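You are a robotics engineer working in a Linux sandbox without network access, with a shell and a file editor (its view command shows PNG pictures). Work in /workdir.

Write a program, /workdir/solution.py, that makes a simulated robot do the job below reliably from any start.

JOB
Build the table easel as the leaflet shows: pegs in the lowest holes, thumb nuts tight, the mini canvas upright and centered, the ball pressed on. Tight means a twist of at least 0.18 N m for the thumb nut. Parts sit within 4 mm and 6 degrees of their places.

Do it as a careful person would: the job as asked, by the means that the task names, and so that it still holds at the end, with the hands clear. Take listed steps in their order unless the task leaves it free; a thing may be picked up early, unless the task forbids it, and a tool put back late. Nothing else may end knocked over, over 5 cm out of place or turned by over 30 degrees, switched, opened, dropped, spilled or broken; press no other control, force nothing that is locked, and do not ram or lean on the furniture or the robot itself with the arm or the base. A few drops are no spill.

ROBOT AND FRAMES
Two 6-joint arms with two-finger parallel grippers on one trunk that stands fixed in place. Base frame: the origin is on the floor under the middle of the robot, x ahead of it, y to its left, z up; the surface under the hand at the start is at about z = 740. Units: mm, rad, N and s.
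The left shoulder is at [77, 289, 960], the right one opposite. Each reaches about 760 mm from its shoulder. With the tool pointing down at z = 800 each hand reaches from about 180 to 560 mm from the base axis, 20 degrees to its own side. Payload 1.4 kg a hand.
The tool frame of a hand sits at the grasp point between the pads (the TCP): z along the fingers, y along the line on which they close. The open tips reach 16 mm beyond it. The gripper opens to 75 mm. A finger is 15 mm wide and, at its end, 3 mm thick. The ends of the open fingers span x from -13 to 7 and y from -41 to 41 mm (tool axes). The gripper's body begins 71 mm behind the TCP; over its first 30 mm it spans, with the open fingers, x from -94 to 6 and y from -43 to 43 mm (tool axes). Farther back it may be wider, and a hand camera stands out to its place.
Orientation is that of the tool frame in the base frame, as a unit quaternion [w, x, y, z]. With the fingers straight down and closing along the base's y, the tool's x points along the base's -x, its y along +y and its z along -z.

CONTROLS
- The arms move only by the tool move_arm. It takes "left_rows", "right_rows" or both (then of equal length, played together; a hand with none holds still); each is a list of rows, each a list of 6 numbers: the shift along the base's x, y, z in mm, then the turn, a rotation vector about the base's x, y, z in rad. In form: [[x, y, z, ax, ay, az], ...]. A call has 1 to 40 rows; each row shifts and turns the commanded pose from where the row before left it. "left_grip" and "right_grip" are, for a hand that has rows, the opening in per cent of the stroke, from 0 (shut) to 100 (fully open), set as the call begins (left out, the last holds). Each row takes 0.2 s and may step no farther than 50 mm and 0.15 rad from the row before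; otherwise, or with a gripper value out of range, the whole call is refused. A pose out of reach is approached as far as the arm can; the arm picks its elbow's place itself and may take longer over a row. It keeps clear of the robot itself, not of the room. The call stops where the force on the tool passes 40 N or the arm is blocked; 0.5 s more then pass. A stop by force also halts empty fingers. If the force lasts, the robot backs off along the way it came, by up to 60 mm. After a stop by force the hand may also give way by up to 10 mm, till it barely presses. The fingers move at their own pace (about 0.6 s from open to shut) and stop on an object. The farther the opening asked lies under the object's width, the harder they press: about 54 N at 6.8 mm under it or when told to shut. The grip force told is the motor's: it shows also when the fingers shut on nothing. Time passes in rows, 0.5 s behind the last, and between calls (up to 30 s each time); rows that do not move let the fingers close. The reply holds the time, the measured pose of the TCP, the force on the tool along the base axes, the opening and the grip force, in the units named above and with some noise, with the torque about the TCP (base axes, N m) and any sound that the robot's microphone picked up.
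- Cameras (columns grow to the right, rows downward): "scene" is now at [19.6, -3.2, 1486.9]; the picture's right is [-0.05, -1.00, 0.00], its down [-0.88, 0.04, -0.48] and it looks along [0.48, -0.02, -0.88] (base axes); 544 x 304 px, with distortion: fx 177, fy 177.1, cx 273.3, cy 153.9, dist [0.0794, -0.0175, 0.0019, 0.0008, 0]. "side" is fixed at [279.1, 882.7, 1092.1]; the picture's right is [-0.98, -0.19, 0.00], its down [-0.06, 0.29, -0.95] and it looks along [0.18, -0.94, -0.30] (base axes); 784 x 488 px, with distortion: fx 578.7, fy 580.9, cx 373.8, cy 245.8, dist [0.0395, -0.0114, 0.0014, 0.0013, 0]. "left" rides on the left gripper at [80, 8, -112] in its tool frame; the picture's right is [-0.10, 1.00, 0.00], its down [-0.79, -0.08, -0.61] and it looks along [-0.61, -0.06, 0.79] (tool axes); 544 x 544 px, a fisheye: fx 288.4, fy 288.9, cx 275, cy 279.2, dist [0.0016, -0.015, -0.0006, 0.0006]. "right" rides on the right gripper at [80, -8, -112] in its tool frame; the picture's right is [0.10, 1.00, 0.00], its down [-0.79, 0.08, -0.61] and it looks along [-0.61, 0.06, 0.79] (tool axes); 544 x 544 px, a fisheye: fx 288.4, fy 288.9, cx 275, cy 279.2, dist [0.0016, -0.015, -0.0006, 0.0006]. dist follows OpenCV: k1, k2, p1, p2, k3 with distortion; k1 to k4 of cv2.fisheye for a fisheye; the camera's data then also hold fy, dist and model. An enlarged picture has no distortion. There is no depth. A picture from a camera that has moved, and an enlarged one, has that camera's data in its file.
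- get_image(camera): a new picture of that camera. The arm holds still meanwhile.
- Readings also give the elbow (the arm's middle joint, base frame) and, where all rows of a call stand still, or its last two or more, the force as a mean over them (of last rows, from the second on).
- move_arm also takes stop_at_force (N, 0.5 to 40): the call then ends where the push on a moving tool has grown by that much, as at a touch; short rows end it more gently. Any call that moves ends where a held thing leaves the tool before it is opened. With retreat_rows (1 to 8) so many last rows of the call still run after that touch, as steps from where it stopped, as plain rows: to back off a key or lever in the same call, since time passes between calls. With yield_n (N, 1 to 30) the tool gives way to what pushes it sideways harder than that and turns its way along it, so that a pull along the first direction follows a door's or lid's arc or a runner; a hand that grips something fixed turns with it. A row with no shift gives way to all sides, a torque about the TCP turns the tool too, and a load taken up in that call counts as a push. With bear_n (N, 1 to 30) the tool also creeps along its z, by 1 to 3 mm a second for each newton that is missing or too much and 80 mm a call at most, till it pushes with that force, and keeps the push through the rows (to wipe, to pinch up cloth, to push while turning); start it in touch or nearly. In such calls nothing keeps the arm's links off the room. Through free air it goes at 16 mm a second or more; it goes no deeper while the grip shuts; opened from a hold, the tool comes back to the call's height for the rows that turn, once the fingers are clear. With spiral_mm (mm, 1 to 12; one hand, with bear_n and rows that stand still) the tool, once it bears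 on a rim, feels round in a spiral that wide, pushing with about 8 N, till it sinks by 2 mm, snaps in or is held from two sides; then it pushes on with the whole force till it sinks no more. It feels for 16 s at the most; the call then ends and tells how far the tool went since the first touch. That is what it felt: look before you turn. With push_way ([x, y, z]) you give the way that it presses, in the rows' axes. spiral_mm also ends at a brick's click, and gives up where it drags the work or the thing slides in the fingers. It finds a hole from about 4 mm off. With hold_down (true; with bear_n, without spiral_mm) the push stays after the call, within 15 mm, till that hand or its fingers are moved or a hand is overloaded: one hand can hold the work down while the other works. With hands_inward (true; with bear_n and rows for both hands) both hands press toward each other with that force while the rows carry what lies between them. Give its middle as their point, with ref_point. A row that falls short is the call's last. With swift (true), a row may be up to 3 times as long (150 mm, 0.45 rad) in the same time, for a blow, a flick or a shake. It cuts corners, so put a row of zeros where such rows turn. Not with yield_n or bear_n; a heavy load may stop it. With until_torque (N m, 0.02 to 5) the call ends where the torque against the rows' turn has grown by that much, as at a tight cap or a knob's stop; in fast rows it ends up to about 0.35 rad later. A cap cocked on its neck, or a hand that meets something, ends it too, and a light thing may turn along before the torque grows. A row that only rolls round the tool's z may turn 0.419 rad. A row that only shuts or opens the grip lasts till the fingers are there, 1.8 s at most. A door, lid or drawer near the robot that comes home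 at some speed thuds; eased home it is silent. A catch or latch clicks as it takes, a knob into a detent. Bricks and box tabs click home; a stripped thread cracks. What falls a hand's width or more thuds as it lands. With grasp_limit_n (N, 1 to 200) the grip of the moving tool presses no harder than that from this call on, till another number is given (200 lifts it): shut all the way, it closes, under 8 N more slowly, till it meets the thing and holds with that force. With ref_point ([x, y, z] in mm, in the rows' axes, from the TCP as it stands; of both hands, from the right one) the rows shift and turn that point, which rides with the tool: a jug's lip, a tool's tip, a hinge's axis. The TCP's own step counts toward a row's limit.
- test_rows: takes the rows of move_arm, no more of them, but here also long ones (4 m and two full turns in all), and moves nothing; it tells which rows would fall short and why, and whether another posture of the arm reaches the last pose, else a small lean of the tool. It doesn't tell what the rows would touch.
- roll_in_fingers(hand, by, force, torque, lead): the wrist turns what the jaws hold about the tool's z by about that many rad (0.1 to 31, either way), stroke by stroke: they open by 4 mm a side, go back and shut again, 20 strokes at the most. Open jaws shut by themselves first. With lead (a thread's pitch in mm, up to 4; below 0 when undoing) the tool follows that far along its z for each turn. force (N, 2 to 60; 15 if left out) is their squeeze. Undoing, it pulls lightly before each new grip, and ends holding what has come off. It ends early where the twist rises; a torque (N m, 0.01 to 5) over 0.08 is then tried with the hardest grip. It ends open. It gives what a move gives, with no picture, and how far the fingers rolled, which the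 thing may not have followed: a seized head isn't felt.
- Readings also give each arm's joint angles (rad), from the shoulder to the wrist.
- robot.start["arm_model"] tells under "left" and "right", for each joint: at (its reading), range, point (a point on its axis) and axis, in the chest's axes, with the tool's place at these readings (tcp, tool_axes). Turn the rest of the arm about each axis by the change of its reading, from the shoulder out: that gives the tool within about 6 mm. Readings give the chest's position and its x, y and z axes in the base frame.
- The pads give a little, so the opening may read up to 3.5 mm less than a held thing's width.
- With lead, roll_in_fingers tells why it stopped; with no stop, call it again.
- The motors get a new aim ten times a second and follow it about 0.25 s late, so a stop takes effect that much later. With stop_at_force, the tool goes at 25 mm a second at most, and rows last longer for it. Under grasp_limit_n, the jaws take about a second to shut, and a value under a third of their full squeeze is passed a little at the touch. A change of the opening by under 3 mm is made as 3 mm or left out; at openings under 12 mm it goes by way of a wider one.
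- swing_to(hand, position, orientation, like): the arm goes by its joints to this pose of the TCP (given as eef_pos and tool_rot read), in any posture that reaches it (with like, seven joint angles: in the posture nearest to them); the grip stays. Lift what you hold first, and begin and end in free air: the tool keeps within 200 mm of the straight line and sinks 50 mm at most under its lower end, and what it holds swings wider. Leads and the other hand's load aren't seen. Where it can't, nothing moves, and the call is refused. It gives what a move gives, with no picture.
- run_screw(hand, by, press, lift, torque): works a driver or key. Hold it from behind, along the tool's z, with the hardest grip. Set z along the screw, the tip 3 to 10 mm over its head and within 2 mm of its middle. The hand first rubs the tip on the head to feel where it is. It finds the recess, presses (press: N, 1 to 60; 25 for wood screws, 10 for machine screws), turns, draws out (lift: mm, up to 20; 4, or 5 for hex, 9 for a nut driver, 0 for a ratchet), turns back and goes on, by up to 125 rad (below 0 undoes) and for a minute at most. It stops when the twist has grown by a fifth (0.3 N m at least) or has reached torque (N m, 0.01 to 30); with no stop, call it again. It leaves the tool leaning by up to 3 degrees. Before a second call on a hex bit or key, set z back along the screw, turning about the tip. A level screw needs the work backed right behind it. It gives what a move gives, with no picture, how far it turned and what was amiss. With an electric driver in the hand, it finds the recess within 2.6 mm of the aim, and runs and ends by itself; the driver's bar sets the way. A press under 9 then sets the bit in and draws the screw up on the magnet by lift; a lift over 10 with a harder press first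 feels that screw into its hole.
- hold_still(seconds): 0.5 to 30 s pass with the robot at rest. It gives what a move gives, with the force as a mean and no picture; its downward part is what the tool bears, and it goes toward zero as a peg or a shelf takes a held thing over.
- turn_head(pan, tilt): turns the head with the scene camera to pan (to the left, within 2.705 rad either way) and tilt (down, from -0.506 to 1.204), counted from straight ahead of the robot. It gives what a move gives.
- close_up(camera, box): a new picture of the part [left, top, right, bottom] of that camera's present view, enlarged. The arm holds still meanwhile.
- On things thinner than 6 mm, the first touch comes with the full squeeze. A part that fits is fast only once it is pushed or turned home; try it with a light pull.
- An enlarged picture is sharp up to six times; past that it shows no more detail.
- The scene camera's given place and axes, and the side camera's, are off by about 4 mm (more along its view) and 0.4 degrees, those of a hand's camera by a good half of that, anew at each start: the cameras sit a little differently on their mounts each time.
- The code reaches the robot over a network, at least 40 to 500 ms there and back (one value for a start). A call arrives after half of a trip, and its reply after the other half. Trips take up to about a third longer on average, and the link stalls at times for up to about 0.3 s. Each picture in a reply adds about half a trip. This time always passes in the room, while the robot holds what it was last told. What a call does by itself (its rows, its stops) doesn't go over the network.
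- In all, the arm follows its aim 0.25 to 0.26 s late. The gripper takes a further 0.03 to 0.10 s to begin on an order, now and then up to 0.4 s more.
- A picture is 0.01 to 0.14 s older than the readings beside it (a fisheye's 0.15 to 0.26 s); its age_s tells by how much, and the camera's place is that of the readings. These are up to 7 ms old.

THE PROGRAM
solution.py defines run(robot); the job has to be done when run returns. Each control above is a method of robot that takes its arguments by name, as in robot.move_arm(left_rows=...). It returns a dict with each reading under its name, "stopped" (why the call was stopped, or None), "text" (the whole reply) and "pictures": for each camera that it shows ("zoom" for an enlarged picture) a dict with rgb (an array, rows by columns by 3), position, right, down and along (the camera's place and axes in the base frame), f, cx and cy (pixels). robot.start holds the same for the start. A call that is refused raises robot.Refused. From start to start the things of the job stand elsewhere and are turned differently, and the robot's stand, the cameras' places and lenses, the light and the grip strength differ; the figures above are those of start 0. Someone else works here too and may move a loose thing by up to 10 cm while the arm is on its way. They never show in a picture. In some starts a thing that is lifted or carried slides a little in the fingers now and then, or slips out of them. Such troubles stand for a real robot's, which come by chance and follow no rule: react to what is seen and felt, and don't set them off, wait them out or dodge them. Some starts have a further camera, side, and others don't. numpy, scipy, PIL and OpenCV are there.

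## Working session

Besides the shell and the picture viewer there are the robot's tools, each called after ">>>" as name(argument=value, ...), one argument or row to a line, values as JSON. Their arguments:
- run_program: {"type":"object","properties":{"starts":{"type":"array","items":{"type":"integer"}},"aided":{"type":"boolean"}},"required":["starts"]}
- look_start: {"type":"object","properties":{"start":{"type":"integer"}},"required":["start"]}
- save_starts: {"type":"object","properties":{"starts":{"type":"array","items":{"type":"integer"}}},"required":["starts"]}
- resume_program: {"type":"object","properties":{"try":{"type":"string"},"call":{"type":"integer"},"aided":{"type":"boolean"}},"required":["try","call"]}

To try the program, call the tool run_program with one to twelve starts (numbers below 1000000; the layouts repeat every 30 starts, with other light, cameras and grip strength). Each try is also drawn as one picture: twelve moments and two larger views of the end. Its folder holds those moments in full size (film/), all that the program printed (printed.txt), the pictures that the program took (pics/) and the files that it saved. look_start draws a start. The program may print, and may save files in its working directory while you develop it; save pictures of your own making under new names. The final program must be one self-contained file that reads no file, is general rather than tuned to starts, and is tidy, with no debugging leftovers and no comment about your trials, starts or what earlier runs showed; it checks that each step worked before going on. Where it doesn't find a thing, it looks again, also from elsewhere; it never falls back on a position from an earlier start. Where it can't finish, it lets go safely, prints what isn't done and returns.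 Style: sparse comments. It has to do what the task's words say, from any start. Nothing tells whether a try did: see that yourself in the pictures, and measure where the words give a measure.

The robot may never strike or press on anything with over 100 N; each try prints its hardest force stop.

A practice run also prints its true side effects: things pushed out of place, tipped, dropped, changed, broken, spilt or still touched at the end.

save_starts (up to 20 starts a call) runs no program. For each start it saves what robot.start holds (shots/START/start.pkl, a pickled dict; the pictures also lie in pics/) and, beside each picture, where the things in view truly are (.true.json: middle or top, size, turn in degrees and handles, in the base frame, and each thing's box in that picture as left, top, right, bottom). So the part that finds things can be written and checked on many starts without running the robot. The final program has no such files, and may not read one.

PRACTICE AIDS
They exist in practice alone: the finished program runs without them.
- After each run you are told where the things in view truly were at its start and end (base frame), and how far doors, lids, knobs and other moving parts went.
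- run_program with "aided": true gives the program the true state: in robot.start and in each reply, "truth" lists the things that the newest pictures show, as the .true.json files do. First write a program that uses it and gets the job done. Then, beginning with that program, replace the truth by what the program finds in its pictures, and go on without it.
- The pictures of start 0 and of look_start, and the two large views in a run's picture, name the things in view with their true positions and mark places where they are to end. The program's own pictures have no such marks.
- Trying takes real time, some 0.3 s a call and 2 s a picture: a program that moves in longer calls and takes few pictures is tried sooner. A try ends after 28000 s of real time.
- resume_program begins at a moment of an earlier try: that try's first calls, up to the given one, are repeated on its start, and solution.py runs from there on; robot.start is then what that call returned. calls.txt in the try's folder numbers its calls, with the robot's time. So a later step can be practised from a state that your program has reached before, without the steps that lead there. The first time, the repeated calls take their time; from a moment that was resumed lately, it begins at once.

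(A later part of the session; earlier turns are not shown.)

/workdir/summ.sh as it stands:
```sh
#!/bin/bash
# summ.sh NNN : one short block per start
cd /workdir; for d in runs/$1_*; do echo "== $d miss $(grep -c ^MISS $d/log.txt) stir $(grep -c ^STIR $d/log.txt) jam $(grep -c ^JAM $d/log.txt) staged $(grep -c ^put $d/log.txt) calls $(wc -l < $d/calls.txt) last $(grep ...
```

>>> run_program(
  starts=[114,118,140,141,144,145,146,147,148,149],
  aided=true,
)

```text
start 114: the program ran to its end; ended at 2095 s after 849 calls; force stops 0; side effects: none; picture: runs/062_start114/film.png
truly, at the start (base frame, mm): easel base middle [496.0, 146.0, 764.0], turned -163.0 degrees; easel upright middle [458.0, 436.0, 748.0], turned -9.0 degrees; ledge peg middle [703.0, -92.0, 747.0], turned 29.0 degrees; easel upright middle [561.0, 399.0, 748.0], turned 14.0 degrees; ledge peg middle [569.0, -5.0, 747.0], turned -40.0 degrees; canvas ledge middle [725.0, 152.0, 750.0], turned -92.0 degrees; cross rail middle [442.0, -75.0, 748.0], turned 58.0 degrees; easel mast middle [384.0, 447.0, 746.0], turned 6.0 degrees; mini canvas middle [711.0, 424.0, 821.0], turned -52.0 degrees; canvas clamp middle [554.0, -183.0, 753.0], turned -149.0 degrees; thumb nut middle [659.0, -173.0, 747.0], turned -153.0 degrees; thumb nut middle [644.0, -2.0, 747.0], turned 156.0 degrees; mast ball middle [516.0, -284.0, 751.0], turned 156.0 degrees; peg holder middle [410.0, -250.0, 755.0], turned -90.0 degrees; wine charm box middle [430.0, -690.0, 753.0], turned -82.0 degrees
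truly, at the end (base frame, mm): easel base middle [438.0, -50.0, 764.0], turned -106.0 degrees; easel upright middle [410.0, -109.0, 848.0], turned 73.0 degrees; ledge peg middle [398.0, -106.0, 803.0], turned -131.0 degrees; easel upright middle [445.0, 16.0, 848.0], turned 73.0 degrees; ledge peg middle [433.0, 20.0, 803.0], turned -112.0 degrees; canvas ledge middle [409.0, -41.0, 821.0], turned -106.0 degrees; cross rail middle [440.0, -50.0, 916.0], turned 75.0 degrees; easel mast middle [436.0, -49.0, 887.0], turned 74.0 degrees; mini canvas middle [519.0, 303.0, 749.0], turned -53.0 degrees; canvas clamp middle [554.0, -183.0, 753.0], turned -149.0 degrees; thumb nut middle [459.0, 12.0, 931.0], turned -108.0 degrees; thumb nut middle [425.0, -113.0, 931.0], turned 93.0 degrees; mast ball middle [516.0, -283.0, 751.0], turned 156.0 degrees; peg holder middle [410.0, -250.0, 755.0], turned -90.0 degrees; wine charm box middle [430.0, -690.0, 753.0], turned -82.0 degrees

start 118: the program ran to its end; ended at 981 s after 442 calls; force stops 1, the hardest at 40 N; side effects: none; picture: runs/062_start118/film.png
truly, at the start (base frame, mm): easel base middle [566.0, 212.0, 764.0], turned -102.0 degrees; easel upright middle [464.0, 543.0, 748.0], turned 2.0 degrees; ledge peg middle [671.0, -166.0, 747.0], turned 45.0 degrees; easel upright middle [512.0, 504.0, 748.0], turned -4.0 degrees; ledge peg middle [697.0, -34.0, 747.0], turned 85.0 degrees; canvas ledge middle [530.0, 37.0, 750.0], turned 0.0 degrees; cross rail middle [368.0, 70.0, 748.0], turned 91.0 degrees; easel mast middle [394.0, 456.0, 746.0], turned -11.0 degrees; mini canvas middle [696.0, 527.0, 821.0], turned -73.0 degrees; canvas clamp middle [475.0, -86.0, 753.0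], turned -96.0 degrees; thumb nut middle [614.0, -69.0, 747.0], turned 144.0 degrees; thumb nut middle [503.0, -158.0, 747.0], turned -39.0 degrees; mast ball middle [384.0, 291.0, 751.0], turned 166.0 degrees; peg holder middle [410.0, -150.0, 755.0], turned -90.0 degrees; wine charm box middle [430.0, -590.0, 753.0], turned -82.0 degrees; varnish jar middle [430.0, -690.0, 760.0], turned -90.0 degrees
truly, at the end (base frame, mm): easel base middle [423.0, 72.0, 764.0], turned 88.0 degrees; easel upright middle [434.0, 137.0, 848.0], turned 88.0 degrees; ledge peg middle [443.0, 6.0, 803.0], turned 91.0 degrees; easel upright middle [431.0, 7.0, 848.0], turned 88.0 degrees; ledge peg middle [448.0, 137.0, 803.0], turned 86.0 degrees; canvas ledge middle [453.0, -311.0, 750.0], turned -9.0 degrees; cross rail middle [552.0, -229.0, 748.0], turned -2.0 degrees; easel mast middle [394.0, 456.0, 746.0], turned -11.0 degrees; mini canvas middle [696.0, 527.0, 821.0], turned -73.0 degrees; canvas clamp middle [475.0, -86.0, 753.0], turned -96.0 degrees; thumb nut middle [614.0, -69.0, 747.0], turned 144.0 degrees; thumb nut middle [503.0, -158.0, 747.0], turned -39.0 degrees; mast ball middle [384.0, 291.0, 751.0], turned 166.0 degrees; wine charm box middle [430.0, -590.0, 753.0], turned -82.0 degrees; varnish jar middle [430.0, -690.0, 760.0], turned -90.0 degrees; brush box middle [540.0, -630.0, 751.0], turned -92.0 degrees

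start 140: the program ran to its end; ended at 2118 s after 870 calls; force stops 0; side effects: none; picture: runs/062_start140/film.png
truly, at the start (base frame, mm): easel base middle [565.0, 109.0, 764.0], turned -76.0 degrees; easel upright middle [408.0, 313.0, 748.0], turned -1.0 degrees; ledge peg middle [455.0, -225.0, 747.0], turned 80.0 degrees; easel upright middle [488.0, 368.0, 748.0], turned 20.0 degrees; ledge peg middle [508.0, -229.0, 747.0], turned 25.0 degrees; canvas ledge middle [481.0, -94.0, 750.0], turned -18.0 degrees; cross rail middle [404.0, 91.0, 748.0], turned 97.0 degrees; easel mast middle [337.0, 329.0, 746.0], turned -10.0 degrees; mini canvas middle [609.0, 380.0, 821.0], turned -99.0 degrees; canvas clamp middle [630.0, -220.0, 753.0], turned -86.0 degrees; thumb nut middle [517.0, -356.0, 747.0], turned 51.0 degrees; thumb nut middle [325.0, -69.0, 747.0], turned 45.0 degrees; mast ball middle [661.0, -99.0, 751.0], turned 21.0 degrees; peg holder middle [360.0, -250.0, 755.0], turned -90.0 degrees; wine charm box middle [380.0, -690.0, 753.0], turned -82.0 degrees; varnish jar middle [380.0, -790.0, 760.0], turned -90.0 degrees
truly, at the end (base frame, mm): easel base middle [404.0, -36.0, 764.0], turned 165.0 degrees; easel upright middle [470.0, -41.0, 848.0], turned -16.0 degrees; ledge peg middle [474.0, -29.0, 803.0], turned 160.0 degrees; easel upright middle [345.0, -9.0, 848.0], turned -16.0 degrees; ledge peg middle [348.0, 4.0, 803.0], turned 160.0 degrees; canvas ledge middle [412.0, -7.0, 821.0], turned 166.0 degrees; cross rail middle [404.0, -38.0, 916.0], turned -14.0 degrees; easel mast middle [405.0, -33.0, 887.0], turned -14.0 degrees; mini canvas middle [411.0, -11.0, 898.0], turned 165.0 degrees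; canvas clamp middle [405.0, -37.0, 976.0], turned 165.0 degrees; thumb nut middle [466.0, -56.0, 931.0], turned 138.0 degrees; thumb nut middle [341.0, -23.0, 931.0], turned 149.0 degrees; mast ball middle [399.0, -56.0, 1015.0], turned -25.0 degrees; peg holder middle [360.0, -250.0, 755.0], turned -90.0 degrees; wine charm box middle [380.0, -690.0, 753.0], turned -82.0 degrees; varnish jar middle [380.0, -790.0, 760.0], turned -90.0 degrees

start 141: the program ran to its end; ended at 1614 s after 767 calls; force stops 0; side effects: none; picture: runs/062_start141/film.png
truly, at the start (base frame, mm): easel base middle [326.0, 229.0, 764.0], turned -174.0 degrees; easel upright middle [319.0, 539.0, 748.0], turned 8.0 degrees; ledge peg middle [199.0, -226.0, 747.0], turned -175.0 degrees; easel upright middle [450.0, 492.0, 748.0], turned -17.0 degrees; ledge peg middle [338.0, -139.0, 747.0], turned -163.0 degrees; canvas ledge middle [370.0, 41.0, 750.0], turned 0.0 degrees; cross rail middle [493.0, -91.0, 748.0], turned 147.0 degrees; easel mast middle [252.0, 542.0, 746.0], turned 5.0 degrees; mini canvas middle [586.0, 401.0, 821.0], turned -117.0 degrees; canvas clamp middle [302.0, -283.0, 753.0], turned -78.0 degrees; thumb nut middle [303.0, 100.0, 747.0], turned -175.0 degrees; thumb nut middle [521.0, -190.0, 747.0], turned 102.0 degrees; mast ball middle [527.0, 229.0, 751.0], turned -72.0 degrees; wine charm box middle [280.0, -590.0, 753.0], turned -82.0 degrees; peg holder middle [260.0, -150.0, 755.0], turned -90.0 degrees; brush box middle [390.0, -630.0, 751.0], turned -92.0 degrees
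truly, at the end (base frame, mm): easel base middle [330.0, 26.0, 764.0], turned 165.0 degrees; easel upright middle [396.0, 20.0, 848.0], turned -17.0 degrees; ledge peg middle [274.0, 65.0, 803.0], turned 158.0 degrees; easel upright middle [270.0, 54.0, 848.0], turned -17.0 degrees; ledge peg middle [399.0, 31.0, 803.0], turned 160.0 degrees; canvas ledge middle [339.0, 55.0, 821.0], turned 165.0 degrees; cross rail middle [330.0, 24.0, 916.0], turned 165.0 degrees; easel mast middle [331.0, 29.0, 887.0], turned -15.0 degrees; mini canvas middle [338.0, 51.0, 898.0], turned 164.0 degrees; canvas clamp middle [331.0, 25.0, 976.0], turned 165.0 degrees; thumb nut middle [266.0, 40.0, 931.0], turned -33.0 degrees; thumb nut middle [392.0, 6.0, 931.0], turned 130.0 degrees; mast ball middle [326.0, 6.0, 1015.0], turned -104.0 degrees; wine charm box middle [280.0, -590.0, 753.0], turned -82.0 degrees; brush box middle [390.0, -630.0, 751.0], turned -92.0 degrees; varnish jar middle [280.0, -690.0, 760.0], turned -90.0 degrees

start 144: the program ran to its end; ended at 1899 s after 838 calls; force stops 0; side effects: none; picture: runs/062_start144/film.png
truly, at the start (base frame, mm): easel base middle [496.0, 146.0, 764.0], turned -163.0 degrees; easel upright middle [458.0, 436.0, 748.0], turned -9.0 degrees; ledge peg middle [703.0, -92.0, 747.0], turned 29.0 degrees; easel upright middle [561.0, 398.0, 748.0], turned 14.0 degrees; ledge peg middle [569.0, -5.0, 747.0], turned -41.0 degrees; canvas ledge middle [725.0, 151.0, 750.0], turned -92.0 degrees; cross rail middle [442.0, -75.0, 748.0], turned 58.0 degrees; easel mast middle [384.0, 447.0, 746.0], turned 6.0 degrees; mini canvas middle [711.0, 424.0, 821.0], turned -52.0 degrees; canvas clamp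 middle [554.0, -183.0, 753.0], turned -149.0 degrees; thumb nut middle [659.0, -173.0, 747.0], turned -153.0 degrees; thumb nut middle [644.0, -2.0, 747.0], turned 156.0 degrees; mast ball middle [516.0, -284.0, 751.0], turned 156.0 degrees; peg holder middle [410.0, -250.0, 755.0], turned -90.0 degrees; wine charm box middle [430.0, -690.0, 753.0], turned -82.0 degrees; varnish jar middle [430.0, -790.0, 760.0], turned -90.0 degrees
truly, at the end (base frame, mm): easel base middle [435.0, -54.0, 764.0], turned -106.0 degrees; easel upright middle [406.0, -113.0, 848.0], turned 74.0 degrees; ledge peg middle [394.0, -110.0, 803.0], turned 69.0 degrees; easel upright middle [442.0, 11.0, 848.0], turned 74.0 degrees; ledge peg middle [431.0, 14.0, 803.0], turned -110.0 degrees; canvas ledge middle [406.0, -46.0, 821.0], turned -106.0 degrees; cross rail middle [436.0, -55.0, 916.0], turned 73.0 degrees; easel mast middle [431.0, -54.0, 887.0], turned 74.0 degrees; mini canvas middle [409.0, -47.0, 898.0], turned -106.0 degrees; canvas clamp middle [434.0, -55.0, 976.0], turned -106.0 degrees; thumb nut middle [456.0, 7.0, 931.0], turned -175.0 degrees; thumb nut middle [420.0, -117.0, 931.0], turned 170.0 degrees; mast ball middle [454.0, -61.0, 1015.0], turned -151.0 degrees; peg holder middle [410.0, -250.0, 755.0], turned -90.0 degrees; wine charm box middle [430.0, -690.0, 753.0], turned -82.0 degrees

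start 145: the program ran to its end; ended at 1932 s after 856 calls; force stops 0; side effects: none; picture: runs/062_start145/film.png
truly, at the start (base frame, mm): easel base middle [523.0, 85.0, 764.0], turned 89.0 degrees; easel upright middle [413.0, 375.0, 748.0], turned -5.0 degrees; ledge peg middle [320.0, -28.0, 747.0], turned -54.0 degrees; easel upright middle [468.0, 329.0, 748.0], turned -6.0 degrees; ledge peg middle [603.0, -181.0, 747.0], turned 155.0 degrees; canvas ledge middle [441.0, -105.0, 750.0], turned -1.0 degrees; cross rail middle [446.0, -168.0, 748.0], turned 180.0 degrees; easel mast middle [323.0, 341.0, 746.0], turned -11.0 degrees; mini canvas middle [565.0, 347.0, 821.0], turned -104.0 degrees; canvas clamp middle [538.0, -269.0, 753.0], turned 52.0 degrees; thumb nut middle [405.0, -372.0, 747.0], turned 162.0 degrees; thumb nut middle [427.0, -265.0, 747.0], turned -140.0 degrees; mast ball middle [652.0, -43.0, 751.0], turned 73.0 degrees; peg holder middle [360.0, -300.0, 755.0], turned -90.0 degrees; canvas holder middle [566.0, 347.0, 755.0], turned -104.0 degrees
truly, at the end (base frame, mm): easel base middle [387.0, -25.0, 764.0], turned 89.0 degrees; easel upright middle [398.0, -90.0, 848.0], turned 88.0 degrees; ledge peg middle [411.0, -90.0, 803.0], turned 82.0 degrees; easel upright middle [399.0, 40.0, 848.0], turned 88.0 degrees; ledge peg middle [411.0, 40.0, 803.0], turned 82.0 degrees; canvas ledge middle [417.0, -25.0, 821.0], turned 89.0 degrees; cross rail middle [385.0, -25.0, 916.0], turned -91.0 degrees; easel mast middle [390.0, -25.0, 887.0], turned 89.0 degrees; mini canvas middle [413.0, -26.0, 898.0], turned 89.0 degrees; canvas clamp middle [386.0, -25.0, 976.0], turned 89.0 degrees;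 thumb nut middle [383.0, -90.0, 931.0], turned -139.0 degrees; thumb nut middle [384.0, 40.0, 931.0], turned -38.0 degrees; mast ball middle [365.0, -25.0, 1014.0], turned 140.0 degrees; peg holder middle [360.0, -300.0, 755.0], turned -90.0 degrees; wine charm box middle [380.0, -740.0, 753.0], turned -82.0 degrees

start 146: the program ran to its end; ended at 1804 s after 776 calls; force stops 0; side effects: none; picture: runs/062_start146/film.png
truly, at the start (base frame, mm): easel base middle [300.0, 160.0, 764.0], turned 4.0 degrees; easel upright middle [313.0, 359.0, 748.0], turned -9.0 degrees; ledge peg middle [458.0, -243.0, 747.0], turned 173.0 degrees; easel upright middle [382.0, 382.0, 748.0], turned -14.0 degrees; ledge peg middle [327.0, -173.0, 747.0], turned -171.0 degrees; canvas ledge middle [329.0, -28.0, 750.0], turned -171.0 degrees; cross rail middle [574.0, -10.0, 748.0], turned -83.0 degrees; easel mast middle [248.0, 447.0, 746.0], turned 7.0 degrees; mini canvas middle [499.0, 429.0, 821.0], turned -105.0 degrees; canvas clamp middle [550.0, -215.0, 753.0], turned -172.0 degrees; thumb nut middle [486.0, -51.0, 747.0], turned -51.0 degrees; thumb nut middle [443.0, -163.0, 747.0], turned -169.0 degrees; mast ball middle [481.0, 162.0, 751.0], turned -37.0 degrees; peg holder middle [260.0, -250.0, 755.0], turned -90.0 degrees; canvas holder middle [500.0, 429.0, 755.0], turned -105.0 degrees; wine charm box middle [280.0, -690.0, 753.0], turned -82.0 degrees
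truly, at the end (base frame, mm): easel base middle [319.0, 9.0, 764.0], turned 166.0 degrees; easel upright middle [385.0, 4.0, 848.0], turned -15.0 degrees; ledge peg middle [388.0, 16.0, 803.0], turned 161.0 degrees; easel upright middle [258.0, 35.0, 848.0], turned -15.0 degrees; ledge peg middle [262.0, 48.0, 803.0], turned 160.0 degrees; canvas ledge middle [327.0, 38.0, 821.0], turned 166.0 degrees; cross rail middle [319.0, 7.0, 916.0], turned -14.0 degrees; easel mast middle [319.0, 12.0, 887.0], turned -14.0 degrees; mini canvas middle [325.0, 33.0, 898.0], turned 166.0 degrees; canvas clamp middle [318.0, 7.0, 976.0], turned 166.0 degrees; thumb nut middle [381.0, -11.0, 931.0], turned -21.0 degrees; thumb nut middle [255.0, 21.0, 931.0], turned -51.0 degrees; mast ball middle [313.0, -12.0, 1014.0], turned -103.0 degrees; wine charm box middle [280.0, -690.0, 753.0], turned -82.0 degrees; peg holder middle [260.0, -250.0, 755.0], turned -90.0 degrees; canvas holder middle [500.0, 429.0, 755.0], turned -105.0 degrees

start 147: the program ran to its end; ended at 1933 s after 918 calls; force stops 0; side effects: none; picture: runs/062_start147/film.png
truly, at the start (base frame, mm): easel base middle [523.0, 64.0, 764.0], turned -86.0 degrees; easel upright middle [470.0, 326.0, 748.0], turned -6.0 degrees; ledge peg middle [647.0, -245.0, 747.0], turned -32.0 degrees; easel upright middle [568.0, 310.0, 748.0], turned 9.0 degrees; ledge peg middle [504.0, -378.0, 747.0], turned 174.0 degrees; canvas ledge middle [498.0, -226.0, 750.0], turned -87.0 degrees; cross rail middle [372.0, 4.0, 748.0], turned 104.0 degrees; easel mast middle [403.0, 341.0, 746.0], turned 6.0 degrees; mini canvas middle [733.0, 329.0, 821.0], turned -113.0 degrees; canvas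 clamp middle [625.0, -105.0, 753.0], turned 6.0 degrees; thumb nut middle [559.0, -375.0, 747.0], turned -105.0 degrees; thumb nut middle [587.0, -272.0, 747.0], turned 122.0 degrees; mast ball middle [574.0, -197.0, 751.0], turned -11.0 degrees; peg holder middle [410.0, -350.0, 755.0], turned -90.0 degrees; wine charm box middle [430.0, -790.0, 753.0], turned -82.0 degrees
truly, at the end (base frame, mm): easel base middle [430.0, -161.0, 764.0], turned 86.0 degrees; easel upright middle [437.0, -226.0, 848.0], turned 85.0 degrees; ledge peg middle [457.0, -98.0, 803.0], turned 59.0 degrees; easel upright middle [446.0, -97.0, 848.0], turned 85.0 degrees; ledge peg middle [449.0, -227.0, 803.0], turned 90.0 degrees; canvas ledge middle [460.0, -163.0, 821.0], turned 86.0 degrees; cross rail middle [429.0, -161.0, 916.0], turned 86.0 degrees; easel mast middle [434.0, -161.0, 887.0], turned -94.0 degrees; mini canvas middle [457.0, -162.0, 898.0], turned 86.0 degrees; canvas clamp middle [430.0, -160.0, 976.0], turned 86.0 degrees; thumb nut middle [423.0, -225.0, 931.0], turned 75.0 degrees; thumb nut middle [431.0, -96.0, 931.0], turned -66.0 degrees; mast ball middle [410.0, -158.0, 1015.0], turned -155.0 degrees; peg holder middle [410.0, -350.0, 755.0], turned -90.0 degrees

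start 148: the program ran to its end; ended at 2153 s after 874 calls; force stops 0; side effects: none; picture: runs/062_start148/film.png
truly, at the start (base frame, mm): easel base middle [566.0, 212.0, 764.0], turned -102.0 degrees; easel upright middle [464.0, 542.0, 748.0], turned 2.0 degrees; ledge peg middle [671.0, -166.0, 747.0], turned 44.0 degrees; easel upright middle [513.0, 503.0, 748.0], turned -4.0 degrees; ledge peg middle [697.0, -34.0, 747.0], turned 85.0 degrees; canvas ledge middle [530.0, 37.0, 750.0], turned 0.0 degrees; cross rail middle [368.0, 70.0, 748.0], turned 91.0 degrees; easel mast middle [394.0, 456.0, 746.0], turned -11.0 degrees; mini canvas middle [696.0, 527.0, 821.0], turned -73.0 degrees; canvas clamp middle [475.0, -86.0, 753.0], turned -96.0 degrees; thumb nut middle [614.0, -69.0, 747.0], turned 144.0 degrees; thumb nut middle [503.0, -159.0, 747.0], turned -39.0 degrees; mast ball middle [384.0, 291.0, 751.0], turned 166.0 degrees; peg holder middle [410.0, -150.0, 755.0], turned -90.0 degrees; wine charm box middle [430.0, -590.0, 753.0], turned -82.0 degrees; varnish jar middle [430.0, -690.0, 760.0], turned -90.0 degrees
truly, at the end (base frame, mm): easel base middle [459.0, 153.0, 764.0], turned 43.0 degrees; easel upright middle [514.0, 190.0, 848.0], turned 41.0 degrees; ledge peg middle [427.0, 93.0, 803.0], turned 44.0 degrees; easel upright middle [419.0, 101.0, 848.0], turned 42.0 degrees; ledge peg middle [523.0, 181.0, 803.0], turned 49.0 degrees; canvas ledge middle [480.0, 131.0, 821.0], turned 43.0 degrees; cross rail middle [458.0, 155.0, 916.0], turned 43.0 degrees; easel mast middle [461.0, 151.0, 887.0], turned 43.0 degrees; mini canvas middle [476.0, 134.0, 898.0], turned 43.0 degrees; canvas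 clamp middle [458.0, 154.0, 976.0], turned 43.0 degrees; thumb nut middle [409.0, 112.0, 931.0], turned 145.0 degrees; thumb nut middle [504.0, 201.0, 931.0], turned 63.0 degrees; mast ball middle [444.0, 169.0, 1015.0], turned -168.0 degrees; wine charm box middle [430.0, -590.0, 753.0], turned -82.0 degrees; varnish jar middle [430.0, -690.0, 760.0], turned -90.0 degrees; brush box middle [540.0, -630.0, 751.0], turned -92.0 degrees

start 149: the program ran to its end; ended at 1590 s after 752 calls; force stops 0; side effects: none; picture: runs/062_start149/film.png
truly, at the start (base frame, mm): easel base middle [485.0, 225.0, 764.0], turned -6.0 degrees; easel upright middle [394.0, 461.0, 748.0], turned -5.0 degrees; ledge peg middle [407.0, 93.0, 747.0], turned 130.0 degrees; easel upright middle [456.0, 510.0, 748.0], turned 6.0 degrees; ledge peg middle [312.0, 48.0, 747.0], turned -39.0 degrees; canvas ledge middle [469.0, 29.0, 750.0], turned -1.0 degrees; cross rail middle [477.0, -45.0, 748.0], turned 5.0 degrees; easel mast middle [323.0, 531.0, 746.0], turned -8.0 degrees; mini canvas middle [577.0, 562.0, 821.0], turned -108.0 degrees; canvas clamp middle [565.0, -109.0, 753.0], turned -93.0 degrees; thumb nut middle [311.0, 254.0, 747.0], turned -66.0 degrees; thumb nut middle [546.0, -191.0, 747.0], turned 167.0 degrees; mast ball middle [673.0, 264.0, 751.0], turned 121.0 degrees; wine charm box middle [380.0, -590.0, 753.0], turned -82.0 degrees; peg holder middle [360.0, -150.0, 755.0], turned -90.0 degrees; varnish jar middle [380.0, -690.0, 760.0], turned -90.0 degrees
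truly, at the end (base frame, mm): easel base middle [415.0, 218.0, 764.0], turned -165.0 degrees; easel upright middle [350.0, 212.0, 848.0], turned 14.0 degrees; ledge peg middle [346.0, 223.0, 803.0], turned -159.0 degrees; easel upright middle [475.0, 246.0, 848.0], turned 14.0 degrees; ledge peg middle [472.0, 257.0, 803.0], turned -169.0 degrees; canvas ledge middle [408.0, 247.0, 821.0], turned -165.0 degrees; cross rail middle [415.0, 216.0, 916.0], turned 15.0 degrees; easel mast middle [414.0, 221.0, 887.0], turned 15.0 degrees; mini canvas middle [409.0, 244.0, 898.0], turned -165.0 degrees; canvas clamp middle [415.0, 218.0, 976.0], turned -165.0 degrees; thumb nut middle [478.0, 232.0, 931.0], turned 108.0 degrees; thumb nut middle [353.0, 198.0, 931.0], turned 143.0 degrees; mast ball middle [421.0, 199.0, 1015.0], turned 97.0 degrees; wine charm box middle [380.0, -590.0, 753.0], turned -82.0 degrees; varnish jar middle [380.0, -690.0, 760.0], turned -90.0 degrees; brush box middle [490.0, -630.0, 751.0], turned -92.0 degrees
```

```bash
cd /workdir && ./summ.sh 062 14
```

```text
== runs/062_start114 miss 1 stir 2 jam 5 staged 5 calls 849 last 8 mast 1466 107
324:TROUBLE the peg isn't where it was 
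705:   # 742 move_arm stopped in row 5 (left hand): the held thing left the tool; the commanded pose is now th
706:TROUBLE the left arm was stopped: stopped in row 5 (left hand): the held thing left the tool; the commande
816:TROUBLE the canvas lies so that it can't be taken 
824:TROUBLE the canvas lies so that it can't be taken 
832:TROUBLE the canvas lies so that it can't be taken 
840:TROUBLE the canvas lies so that it can't be taken 
848:TROUBLE the canvas lies so that it can't be taken 
856:TROUBLE the canvas lies so that it can't be taken 
864:TROUBLE the canvas lies so that it can't be taken 
VERDICT upright[0,0,0] upright[-1,1,0] peg[-1,-2,-1] peg[0,-1,0] ledge[-1,0,-1] rail[-1,1,1] nut[0,0,1] nut[-1,2,1] mast[0,2,0] canvas[-362,35,-147] clamp[96,187,-195] ball[202,165,-240]
== runs/062_start118 miss 0 stir 0 jam 6 staged 5 calls 442 last 2 peg 494 52
236:RESEAT upright left 0.39269908169872414 False
312:TROUBLE the fingers missed the peg 
335:TROUBLE the fingers don't get down to the peg 
350:TROUBLE the peg can't be moved 
369:TROUBLE the fingers don't get down to the peg 
388:TROUBLE the fingers don't get down to the peg 
407:TROUBLE the fingers don't get down to the peg 
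427:TROUBLE the fingers don't get down to the peg 
502:RESEAT peg left 1000.0 False
503:TROUBLE the peg can't be taken hold of again 
VERDICT upright[0,1,0] upright[0,3,0] peg[0,-1,0] peg[1,-1,0] ledge[-382,-1,-73] rail[-296,-109,-189] nut[-162,-58,-196] nut[-199,-164,-215] mast[383,71,-131] canvas[464,-211,-117] clamp[-156,-16,-231] ball[218,74,-256]
== runs/062_start140 miss 0 stir 0 jam 2 staged 6 calls 870 last 15 ball 1600 130
159:TROUBLE the fingers missed the base 
180:TROUBLE the fingers missed the base 
341:RESEAT peg left 1.4049850752654642 False
830:DONE 1600 130
VERDICT upright[0,-1,0] upright[-1,1,0] peg[-1,-3,-1] peg[-1,-2,-1] ledge[0,0,-1] rail[-1,1,1] nut[0,0,1] nut[-1,1,1] mast[0,2,0] canvas[0,3,-1] clamp[-1,3,-1] ball[0,3,-1]
== runs/062_start141 miss 0 stir 0 jam 0 staged 5 calls 767 last 15 ball 1351 121
261:TROUBLE the fingers missed the peg 
737:DONE 1351 121
VERDICT upright[0,0,0] upright[0,0,0] peg[0,-1,0] peg[-1,-1,0] ledge[-1,0,-1] rail[-1,1,1] nut[0,0,1] nut[0,0,1] mast[0,2,0] canvas[-1,3,-1] clamp[-1,3,-1] ball[-1,2,-1]
== runs/062_start144 miss 0 stir 2 jam 0 staged 6 calls 838 last 15 ball 1560 128
285:TROUBLE the peg isn't where it was 
791:DONE 1560 128
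VERDICT upright[1,0,0] upright[0,0,0] peg[1,-1,0] peg[0,-2,-1] ledge[0,0,-1] rail[1,1,1] nut[1,0,1] nut[0,0,1] mast[1,1,0] canvas[0,2,-1] clamp[1,1,-2] ball[1,2,-1]
== runs/062_start145 miss 1 stir 2 jam 3 staged 4 calls 856 last 15 ball 1587 161
630:RESEAT canvas right 1.5973556123550163 False
761:RESEAT canvas right 2.5218208519220178 False
815:DONE 1587 161
VERDICT upright[0,-1,0] upright[0,1,0] peg[0,-3,-1] peg[0,-1,0] ledge[1,0,-1] rail[0,2,1] nut[0,0,1] nut[0,1,1] mast[0,2,0] canvas[-1,3,-1] clamp[0,3,-1] ball[0,4,-2]
== runs/062_start146 miss 0 stir 3 jam 6 staged 3 calls 776 last 15 ball 1533 135
626:TROUBLE the clamp can't be made out at the easel 
775:DONE 1533 135
VERDICT upright[0,0,0] upright[0,1,0] peg[0,-2,0] peg[0,-2,-1] ledge[-1,0,-1] rail[0,1,1] nut[0,1,1] nut[0,1,1] mast[1,2,0] canvas[0,4,-1] clamp[0,4,-1] ball[1,4,-2]
== runs/062_start147 miss 1 stir 3 jam 1 staged 8 calls 918 last 15 ball 1635 141
595:   # 667 move_arm heard: thud stopped in row 30 (left hand): the held thing left the tool; the commanded p
596:TROUBLE the left arm was stopped: stopped in row 30 (left hand): the held thing left the tool; the command
834:DONE 1635 141
VERDICT upright[1,0,0] upright[0,0,0] peg[0,-2,0] peg[0,-1,0] ledge[0,0,-1] rail[0,1,1] nut[1,-1,1] nut[0,0,1] mast[0,1,0] canvas[1,2,-1] clamp[1,2,-1] ball[2,2,-1]
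== runs/062_start148 miss 0 stir 0 jam 1 staged 8 calls 874 last 15 ball 1667 142
632:RESEAT canvas left 1.0904450523588478 False
792:DONE 1667 142
VERDICT upright[0,1,0] upright[0,1,0] peg[1,0,0] peg[1,-1,0] ledge[0,0,-1] rail[1,2,1] nut[0,1,1] nut[1,1,1] mast[0,2,0] canvas[-1,3,-1] clamp[0,4,-1] ball[0,4,-1]
== runs/062_start149 miss 0 stir 1 jam 1 staged 3 calls 752 last 15 ball 1366 112
714:DONE 1366 112
VERDICT upright[0,0,0] upright[-1,1,0] peg[0,-1,0] peg[0,-1,0] ledge[-1,0,-1] rail[1,1,1] nut[1,0,1] nut[0,0,1] mast[0,2,0] canvas[-1,2,-1] clamp[0,2,-1] ball[-1,2,-1]
```

```bash
cd /workdir && sed -n 225,505p runs/062_start118/log.txt | grep -v -e '^   watch' -e '^eye' | cut -c1-200
```

```text
     shown 12
 seated [ 0.24 -0.42  1.74 -0.73 -0.35  0.27]
   rivals [ 1.89  6.    9.   12.  ] [1.42 0.95 0.76 0.76]
     shown 13
   rivals [ 1.88  6.    9.   12.  ] [1.42 0.97 0.76 0.77]
     shown 14
 inspected upright [ 0.1  -0.2   1.87 -1.13 -0.1  -0.06]
RESEAT upright left 0.39269908169872414 False
     shown 15
 seated [ 0.    0.01  2.26 -1.58 -0.22 -0.07]
     shown 16
 seated [-0.04 -0.03  2.35 -1.57 -0.21  0.01]
shut 15.4 16 [-0.74  0.43  0.28]
     shown 17
 sight [ 0.38 -1.12  1.68 -2.09 -0.44 -0.66] at 10 [-0.74  0.43  0.28]
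     shown 18
 sight [ 0.4  -0.89  1.52 -0.35  0.08  0.09] at 10 [-5.1  1.9  6. ]
JAM
     shown 19
 sight [ 0.32 -0.57  1.49  0.41 -0.35 -0.07] at 10 [-1.01  4.72 10.54]
JAM
     shown 20
 sight [ 0.39 -0.66  1.39  0.35 -1.23 -0.15] at 10 [-1.32  7.39 13.74]
JAM
   rivals [ 1.09  6.    9.   12.  ] [1.34 1.14 1.21 0.94]
     shown 21
 seated [ 0.06 -0.43  1.1  -1.65 -0.31 -0.11]
SAVED 2 call 217
CLOCK 1 upright 405 45 [0,1,0] [0,2,0]
DIRECT peg left 1000.0 [[0.0, -1.0, 0.0, -0.0], [0.71, 0.0, 0.71, -10.51], [-0.71, -0.0, 0.71, -7.51]]
STAGED False ('right', np.float64(6.96), array([ 549.11, -179.01,  747.04]))
look peg 0.84 [1.29 0.56 1.27] [-0.61 -0.   -0.67  0.   -0.22  0.  ] [-0.31 -0.01 -0.34  0.02 -0.01 -0.01]
look peg 0.85 [1.29] [ 0.84  0.    1.17 -0.    0.01 -0.  ] [ 0.18 -0.43 -0.28  0.03  0.01 -0.01]
at grip [ 1.2   0.39  1.2   0.12 -0.25 -0.1 ] None [-6.85 -1.15  0.92]
shut 36.7 38 [1.47 0.19 1.48]
hold peg 0.95 [ 0.81  1.59  0.85  0.08 -0.06 -0.84] 36.7
hold peg 0.95 [ 0.08  0.12  0.86  0.02 -0.12 -0.54] 36.7
put None [-2.72 -0.78  2.31] [-0.16  0.69 -1.04  0.1   0.17 -0.05]
DIRECT peg right 1.29 [[0.0, 1.0, 0.0, -0.0], [0.0, -0.0, 1.0, -10.96], [1.0, 0.0, -0.0, 3.0]]
look peg 0.92 [1.4  0.55 1.38] [ 6.38  0.    1.42  0.   -0.42  0.  ] [-0.09 -0.28  0.18  0.01 -0.01 -0.01]
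look peg 0.93 [1.41] [ 0.03  0.    0.49  0.   -0.04  0.  ] [-0.19 -0.02 -0.04 -0.   -0.02  0.  ]
at grip [ 0.23 -0.46 -0.97  0.03  0.24  0.2 ] None [-1.03 -0.68  0.  ]
shut 12.5 14 [-0.23 -0.13  0.24]
hold peg 0.92 [ 0.38 -0.41 -0.3   1.61 -0.05 -0.26] 12.5
line up [0.8]
hold peg 0.97 [ 0.39 -0.06  0.08 -0.19 -0.1  -0.3 ] 12.5
     shown 22
 sight [  1.22 -42.14   1.09  -1.18  -0.74  -1.  ] at 24.8 [-0.59 -0.66  0.99]
SAVED 2h249 call 249
     shown 23
 sight [ -0.6  -30.18  -0.56   0.38   0.27   0.04] at 24.8 [ 3.   0.6 -1.5]
     shown 24
 sight [ -0.13 -28.09  -0.88  -0.01  -0.04  -0.07] at 24.8 [ 3.   0.4 -1.5]
     shown 25
 sight [ -0.26 -21.84   0.29  -0.25  -0.33  -0.13] at 24.8 [ 3.3  0.3 -0.8]
     shown 26
 sight [-0.48 -0.8   0.41 -0.14 -0.46 -0.27] at 10 [ 3.2  0.7 -1.4]
   rivals [ 0.23  3.    6.    9.   12.  ] [1.04 0.99 0.52 0.33 0.3 ]
     shown 27
 seated [-0.18 -0.23  0.24  1.34 -0.   -0.65]
SAVED 3 call 274
CLOCK 2 peg 494 52 [0,1,0] [0,3,0] [0,-1,0]
DIRECT peg left 1000.0 [[0.0, -1.0, 0.0, -0.0], [0.71, 0.0, 0.71, -10.51], [-0.71, -0.0, 0.71, -7.51]]
STAGED True None
look peg 0.98 [1.49 0.52 1.47] [-0.53 -0.   -0.44  0.    0.48 -0.  ] [-0.58  0.02 -0.43  0.02 -0.14 -0.04]
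look peg 0.98 [1.49] [ 0.5   0.    0.05 -0.   -0.35  0.  ] [ 0.24 -0.16  0.12  0.01 -0.01 -0.01]
at grip [-0.7   0.63  1.83 -0.14 -0.16 -0.04] None [-7.56 -3.24  1.43]
shut 4.1 14 [2.13 1.09 1.04]
TROUBLE the fingers missed the peg 
SAVED t282 call 282
stand 0.9467336148407561
confirm base 0.97 0.99
confirm mast 0.94 0.9
confirm ledge 0.93 0.99
confirm rail 0.75 0.98
confirm block 0.94 0.99
confirm clamp 0.98 0.99
confirm peg 0.34 0.62
confirm nut 0.95 0.87
confirm nut 0.9 0.87
confirm ball 0.91 1.0
   try peg 0 0.97 [723.31 -28.68] 105 1.28
   try peg 1 0.49 [711.33 -31.66] 30 0.81
   merit peg 1.8250889760972087
found peg [704.81 -34.13 747.04]
DIRECT peg left 1000.0 [[0.0, -1.0, 0.0, -0.0], [0.71, 0.0, 0.71, -10.51], [-0.71, -0.0, 0.71, -7.51]]
STAGED True None
look peg 0.97 [1.47 0.32 1.45] [-0.54 -0.   -0.85 -0.    0.38 -0.  ] [ 0.09  0.03  0.02  0.   -0.04 -0.  ]
look peg 0.94 [1.43] [ 1.71 -0.   -0.92  0.   -0.23  0.  ] [ 0.55 -0.58  0.02  0.02 -0.02 -0.01]
   # 297 move_arm stopped in row 5 (right hand): the force on the tool changed by as much as was asked; the commanded pose now lies on the row's line, as far along as the tool got
at grip [ 6.32  2.99 21.41  0.94 -2.46 -0.29] stopped in row 5 (right hand): the force on the tool changed by as much as was asked; the commanded pose now lies on the row's line, as far along as the t
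TROUBLE the fingers don't get down to the peg 
SAVED t297 call 297
stand 0.9446596308815245
confirm base 0.97 0.99
confirm mast 0.94 0.91
confirm ledge 0.92 0.99
confirm rail 0.76 0.98
confirm block 0.93 0.99
confirm clamp 0.98 0.99
confirm peg 0.85 0.98
confirm nut 0.96 0.9
confirm nut 0.9 0.88
confirm ball 0.91 1.0
DIRECT peg left 1000.0 [[0.0, -1.0, 0.0, -0.0], [0.71, 0.0, 0.71, -10.51], [-0.71, -0.0, 0.71, -7.51]]
STAGED True None
TROUBLE the peg can't be moved 
SAVED t305 call 305
stand 0.9460298015500336
confirm base 0.97 0.99
confirm mast 0.94 0.9
confirm ledge 0.93 0.99
confirm rail 0.76 0.98
confirm block 0.94 0.99
confirm clamp 0.98 0.99
confirm peg 0.85 0.98
confirm nut 0.96 0.89
confirm nut 0.9 0.88
confirm ball 0.91 1.0
DIRECT peg left 1000.0 [[0.0, -1.0, 0.0, -0.0], [0.71, 0.0, 0.71, -10.51], [-0.71, -0.0, 0.71, -7.51]]
STAGED False ('right', np.float64(17.4), array([427.27, 254.51, 747.04]))
look peg 0.97 [1.47 0.33 1.45] [-1.01 -0.   -0.59 -0.    0.58 -0.  ] [-0.19  0.04 -0.18 -0.   -0.06 -0.  ]
look peg 0.94 [1.43] [ 1.76 -0.   -0.84  0.   -0.19  0.  ] [ 0.56 -0.59  0.07  0.02 -0.01 -0.01]
   # 316 move_arm stopped in row 5 (right hand): the force on the tool changed by as much as was asked; the commanded pose now lies on the row's line, as far along as the tool got
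at grip [ 4.13  1.19 16.14  0.76 -2.02 -0.02] stopped in row 5 (right hand): the force on the tool changed by as much as was asked; the commanded pose now lies on the row's line, as far along as the t
TROUBLE the fingers don't get down to the peg 
SAVED t316 call 316
stand 0.9462436290625068
confirm base 0.97 0.99
confirm mast 0.94 0.9
confirm ledge 0.93 0.99
confirm rail 0.75 0.98
confirm block 0.94 0.99
confirm clamp 0.98 0.99
confirm peg 0.85 0.98
confirm nut 0.95 0.89
confirm nut 0.9 0.88
confirm ball 0.91 1.0
DIRECT peg left 1000.0 [[0.0, -1.0, 0.0, -0.0], [0.71, 0.0, 0.71, -10.51], [-0.71, -0.0, 0.71, -7.51]]
STAGED False ('right', np.float64(22.9), array([436.09, 250.33, 747.04]))
look peg 0.97 [1.47 0.65 1.45] [-1.75  0.    0.11  0.    0.45 -0.  ] [-0.3   0.07 -0.24 -0.   -0.04 -0.  ]
look peg 0.94 [1.43] [ 2.12 -0.   -1.04  0.   -0.37  0.  ] [ 0.22 -0.7  -0.28  0.02 -0.03 -0.01]
   # 329 move_arm stopped in row 6 (right hand): the force on the tool changed by as much as was asked; the commanded pose now lies on the row's line, as far along as the tool got
at grip [ 9.56  2.77 23.81  1.36 -3.31 -0.38] stopped in row 6 (right hand): the force on the tool changed by as much as was asked; the commanded pose now lies on the row's line, as far along as the t
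TROUBLE the fingers don't get down to the peg 
SAVED t329 call 329
stand 0.9463772864485098
confirm base 0.97 0.99
confirm mast 0.94 0.9
confirm ledge 0.93 0.99
confirm rail 0.75 0.98
confirm block 0.93 0.99
confirm clamp 0.98 0.99
confirm peg 0.85 0.99
confirm nut 0.95 0.9
confirm nut 0.9 0.88
confirm ball 0.91 1.0
DIRECT peg left 1000.0 [[0.0, -1.0, 0.0, -0.0], [0.71, 0.0, 0.71, -10.51], [-0.71, -0.0, 0.71, -7.51]]
STAGED False ('right', np.float64(31.87), array([ 429.98, -239.11,  747.04]))
look peg 0.97 [1.47 0.33 1.45] [-1.85 -0.   -0.19  0.    0.46 -0.  ] [ 0.    0.08 -0.01 -0.   -0.02 -0.  ]
look peg 0.94 [1.43] [ 1.97 -0.   -0.86 -0.   -0.25  0.  ] [ 0.07 -0.64 -0.32  0.02 -0.02 -0.01]
   # 342 move_arm stopped in row 6 (right hand): the force on the tool changed by as much as was asked; the commanded pose now lies on the row's line, as far along as the tool got
at grip [21.25  9.99 46.93  2.96 -6.98 -0.03] stopped in row 6 (right hand): the force on the tool changed by as much as was asked; the commanded pose now lies on the row's line, as far along as the t
TROUBLE the fingers don't get down to the peg 
SAVED t342 call 342
   # 343 move_arm stopped in row 2 (right hand): the force on the tool passed its limit at 40 N (the readings are from after the stop); the commanded pose is now the measured one
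stand 0.9467266355790178
confirm base 0.97 0.99
confirm mast 0.94 0.9
confirm ledge 0.92 0.99
confirm rail 0.75 0.98
confirm block 0.92 0.99
confirm clamp 0.98 0.99
confirm peg 0.85 0.98
confirm nut 0.96 0.88
confirm nut 0.9 0.87
confirm ball 0.91 1.0
DIRECT peg left 1000.0 [[0.0, -1.0, 0.0, -0.0], [0.71, 0.0, 0.71, -10.51], [-0.71, -0.0, 0.71, -7.51]]
STAGED False ('right', np.float64(32.79), array([427.7 , 256.55, 747.04]))
look peg 0.97 [1.47 0.32 1.45] [-2.1   0.    0.11 -0.    0.36 -0.  ] [ 0.09  0.09  0.08 -0.   -0.02 -0.  ]
look peg 0.94 [1.43] [ 1.91 -0.   -1.11 -0.   -0.27  0.  ] [ 0.42 -0.62 -0.13  0.02 -0.02 -0.01]
   # 355 move_arm stopped in row 6 (right hand): the force on the tool changed by as much as was asked; the commanded pose now lies on the row's line, as far along as the tool got
at grip [ 8.67  2.53 21.48  1.07 -3.21 -0.34] stopped in row 6 (right hand): the force on the tool changed by as much as was asked; the commanded pose now lies on the row's line, as far along as the t
TROUBLE the fingers don't get down to the peg 
SAVED t355 call 355
stand 0.946662349162307
confirm base 0.97 0.99
confirm mast 0.94 0.9
confirm ledge 0.93 0.99
confirm rail 0.76 0.98
confirm block 0.94 0.99
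confirm clamp 0.98 0.99
confirm peg 0.85 0.98
confirm nut 0.96 0.88
confirm nut 0.9 0.88
confirm ball 0.91 1.0
DIRECT peg left 1000.0 [[0.0, -1.0, 0.0, -0.0], [0.71, 0.0, 0.71, -10.51], [-0.71, -0.0, 0.71, -7.51]]
STAGED True None
DRAG peg right [704.81 -34.12 747.04] [13.42  4.43 17.27] [ 0.75  0.15 -0.64] [-47.67 -15.08   0.  ] 57.05195678506276
look peg 0.92 [1.4] [-0.98 -0.   -0.43 -0.    0.52 -0.  ] [ 0.04 -0.06  0.01 -0.01 -0.   -0.  ]
look peg 0.94 [1.42] [ 1.4  -0.   -0.13  0.   -0.03  0.  ] [-0.5  -0.01  0.02 -0.01 -0.01 -0.01]
dragged None [ 4.2   1.78 -2.02]
stand 0.9465910834838577
confirm base 0.97 0.99
confirm mast 0.94 0.9
confirm ledge 0.93 0.99
confirm rail 0.75 0.98
confirm block 0.94 0.99
confirm clamp 0.98 0.99
confirm peg 0.88 0.98
confirm nut 0.95 0.89
confirm nut 0.9 0.88
confirm ball 0.91 1.0
examine peg [-0.23 -0.11  0.97] 3 [ 0.88 -0.34] 1.0938320696002746
examine peg [ 0.23 -0.88  0.42] 4 [ 0.8  -0.88] 2.2875276616434204
DIRECT peg left 1000.0 [[0.0, -1.0, 0.0, -0.0], [0.71, 0.0, 0.71, -10.51], [-0.71, -0.0, 0.71, -7.51]]
STAGED False ('right', np.float64(5.44), array([419.5 , 269.96, 747.04]))
look peg 0.98 [1.48 0.26 1.46] [ 3.22 -0.   -0.72  0.    0.04 -0.  ] [-0.13 -0.12 -0.17  0.01 -0.07 -0.  ]
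look peg 0.94 [1.43] [-0.46  0.    0.21  0.    0.02 -0.  ] [-0.14  0.14 -0.05 -0.   -0.04  0.  ]
at grip [ 0.25  0.33  0.9   0.3  -0.35 -0.24] None [-6.19 -2.95  1.32]
shut 12.5 14 [-3.83 -1.59  1.27]
hold peg 0.82 [ 0.3   0.31  0.8   0.38 -0.16 -0.23] 12.5
hold peg 0.8 [ 0.3  -0.14  0.49  0.05 -0.21 -0.23] 12.5
put None [0.13 0.3  1.4 ] [-0.6  -0.41 -0.6  -0.06  0.31  0.17]
DIRECT peg left 1.55 [[-0.0, 1.0, 0.0, -0.0], [-0.13, -0.0, 0.99, -11.6], [0.99, -0.0, 0.13, 1.47]]
look peg 0.9 [1.37 0.44 1.35] [-0.16 -0.   -1.31 -0.   -0.34  0.  ] [ 0.05  0.01  0.01  0.   -0.01  0.  ]
look peg 0.9 [1.38] [-0.27  0.    0.32  0.    0.06 -0.  ] [-0.09  0.08 -0.1  -0.   -0.02  0.  ]
at grip [-0.9   0.72  0.13 -0.07 -0.15  0.05] None [-0.16  0.02  1.24]
shut 12.5 14 [-0.93 -0.11  1.02]
hold peg 0.9 [ 0.14  0.64  2.49  2.58 -0.06  0.02] 12.5
line up [0.]
hold peg 0.91 [ 0.17  0.12 -0.05  0.3  -0.08  0.04] 12.5
     shown 28
 sight [ -2.48 -40.98   3.74  -1.88   0.29   1.5 ] at 24.8 [0.19 0.29 0.59]
SAVED 3h411 call 411
     shown 29
 sight [  0.53 -28.37   0.     0.19   0.13  -0.08] at 24.8 [ 3.7 -0.4  0.3]
     shown 30
 sight [  0.89 -22.78  -0.02  -0.43   0.27  -0.2 ] at 24.8 [ 4.4 -0.2  0.1]
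     shown 31
 sight [ 0.6  -0.93  0.14  0.01 -0.1  -0.49] at 10 [3.3 0.7 0.7]
   rivals [ 2.62  0.    6.    9.   12.  ] [1.06 1.1  0.61 0.43 0.31]
     shown 32
 seated [-0.5  -2.51  0.23  0.4  -0.07  0.4 ]
   rivals [ 2.43  0.    6.    9.   12.  ] [0.98 0.95 0.65 0.45 0.38]
     shown 33
   rivals [ 2.42  0.    6.    9.   12.  ] [0.99 0.95 0.66 0.48 0.36]
     shown 34
 inspected peg [-0.12 -2.43  0.2  -0.44 -0.01 -0.34]
RESEAT peg left 1000.0 False
TROUBLE the peg can't be taken hold of again 
SAVED t436 call 436
FAILED Traceback (most recent call last):
```

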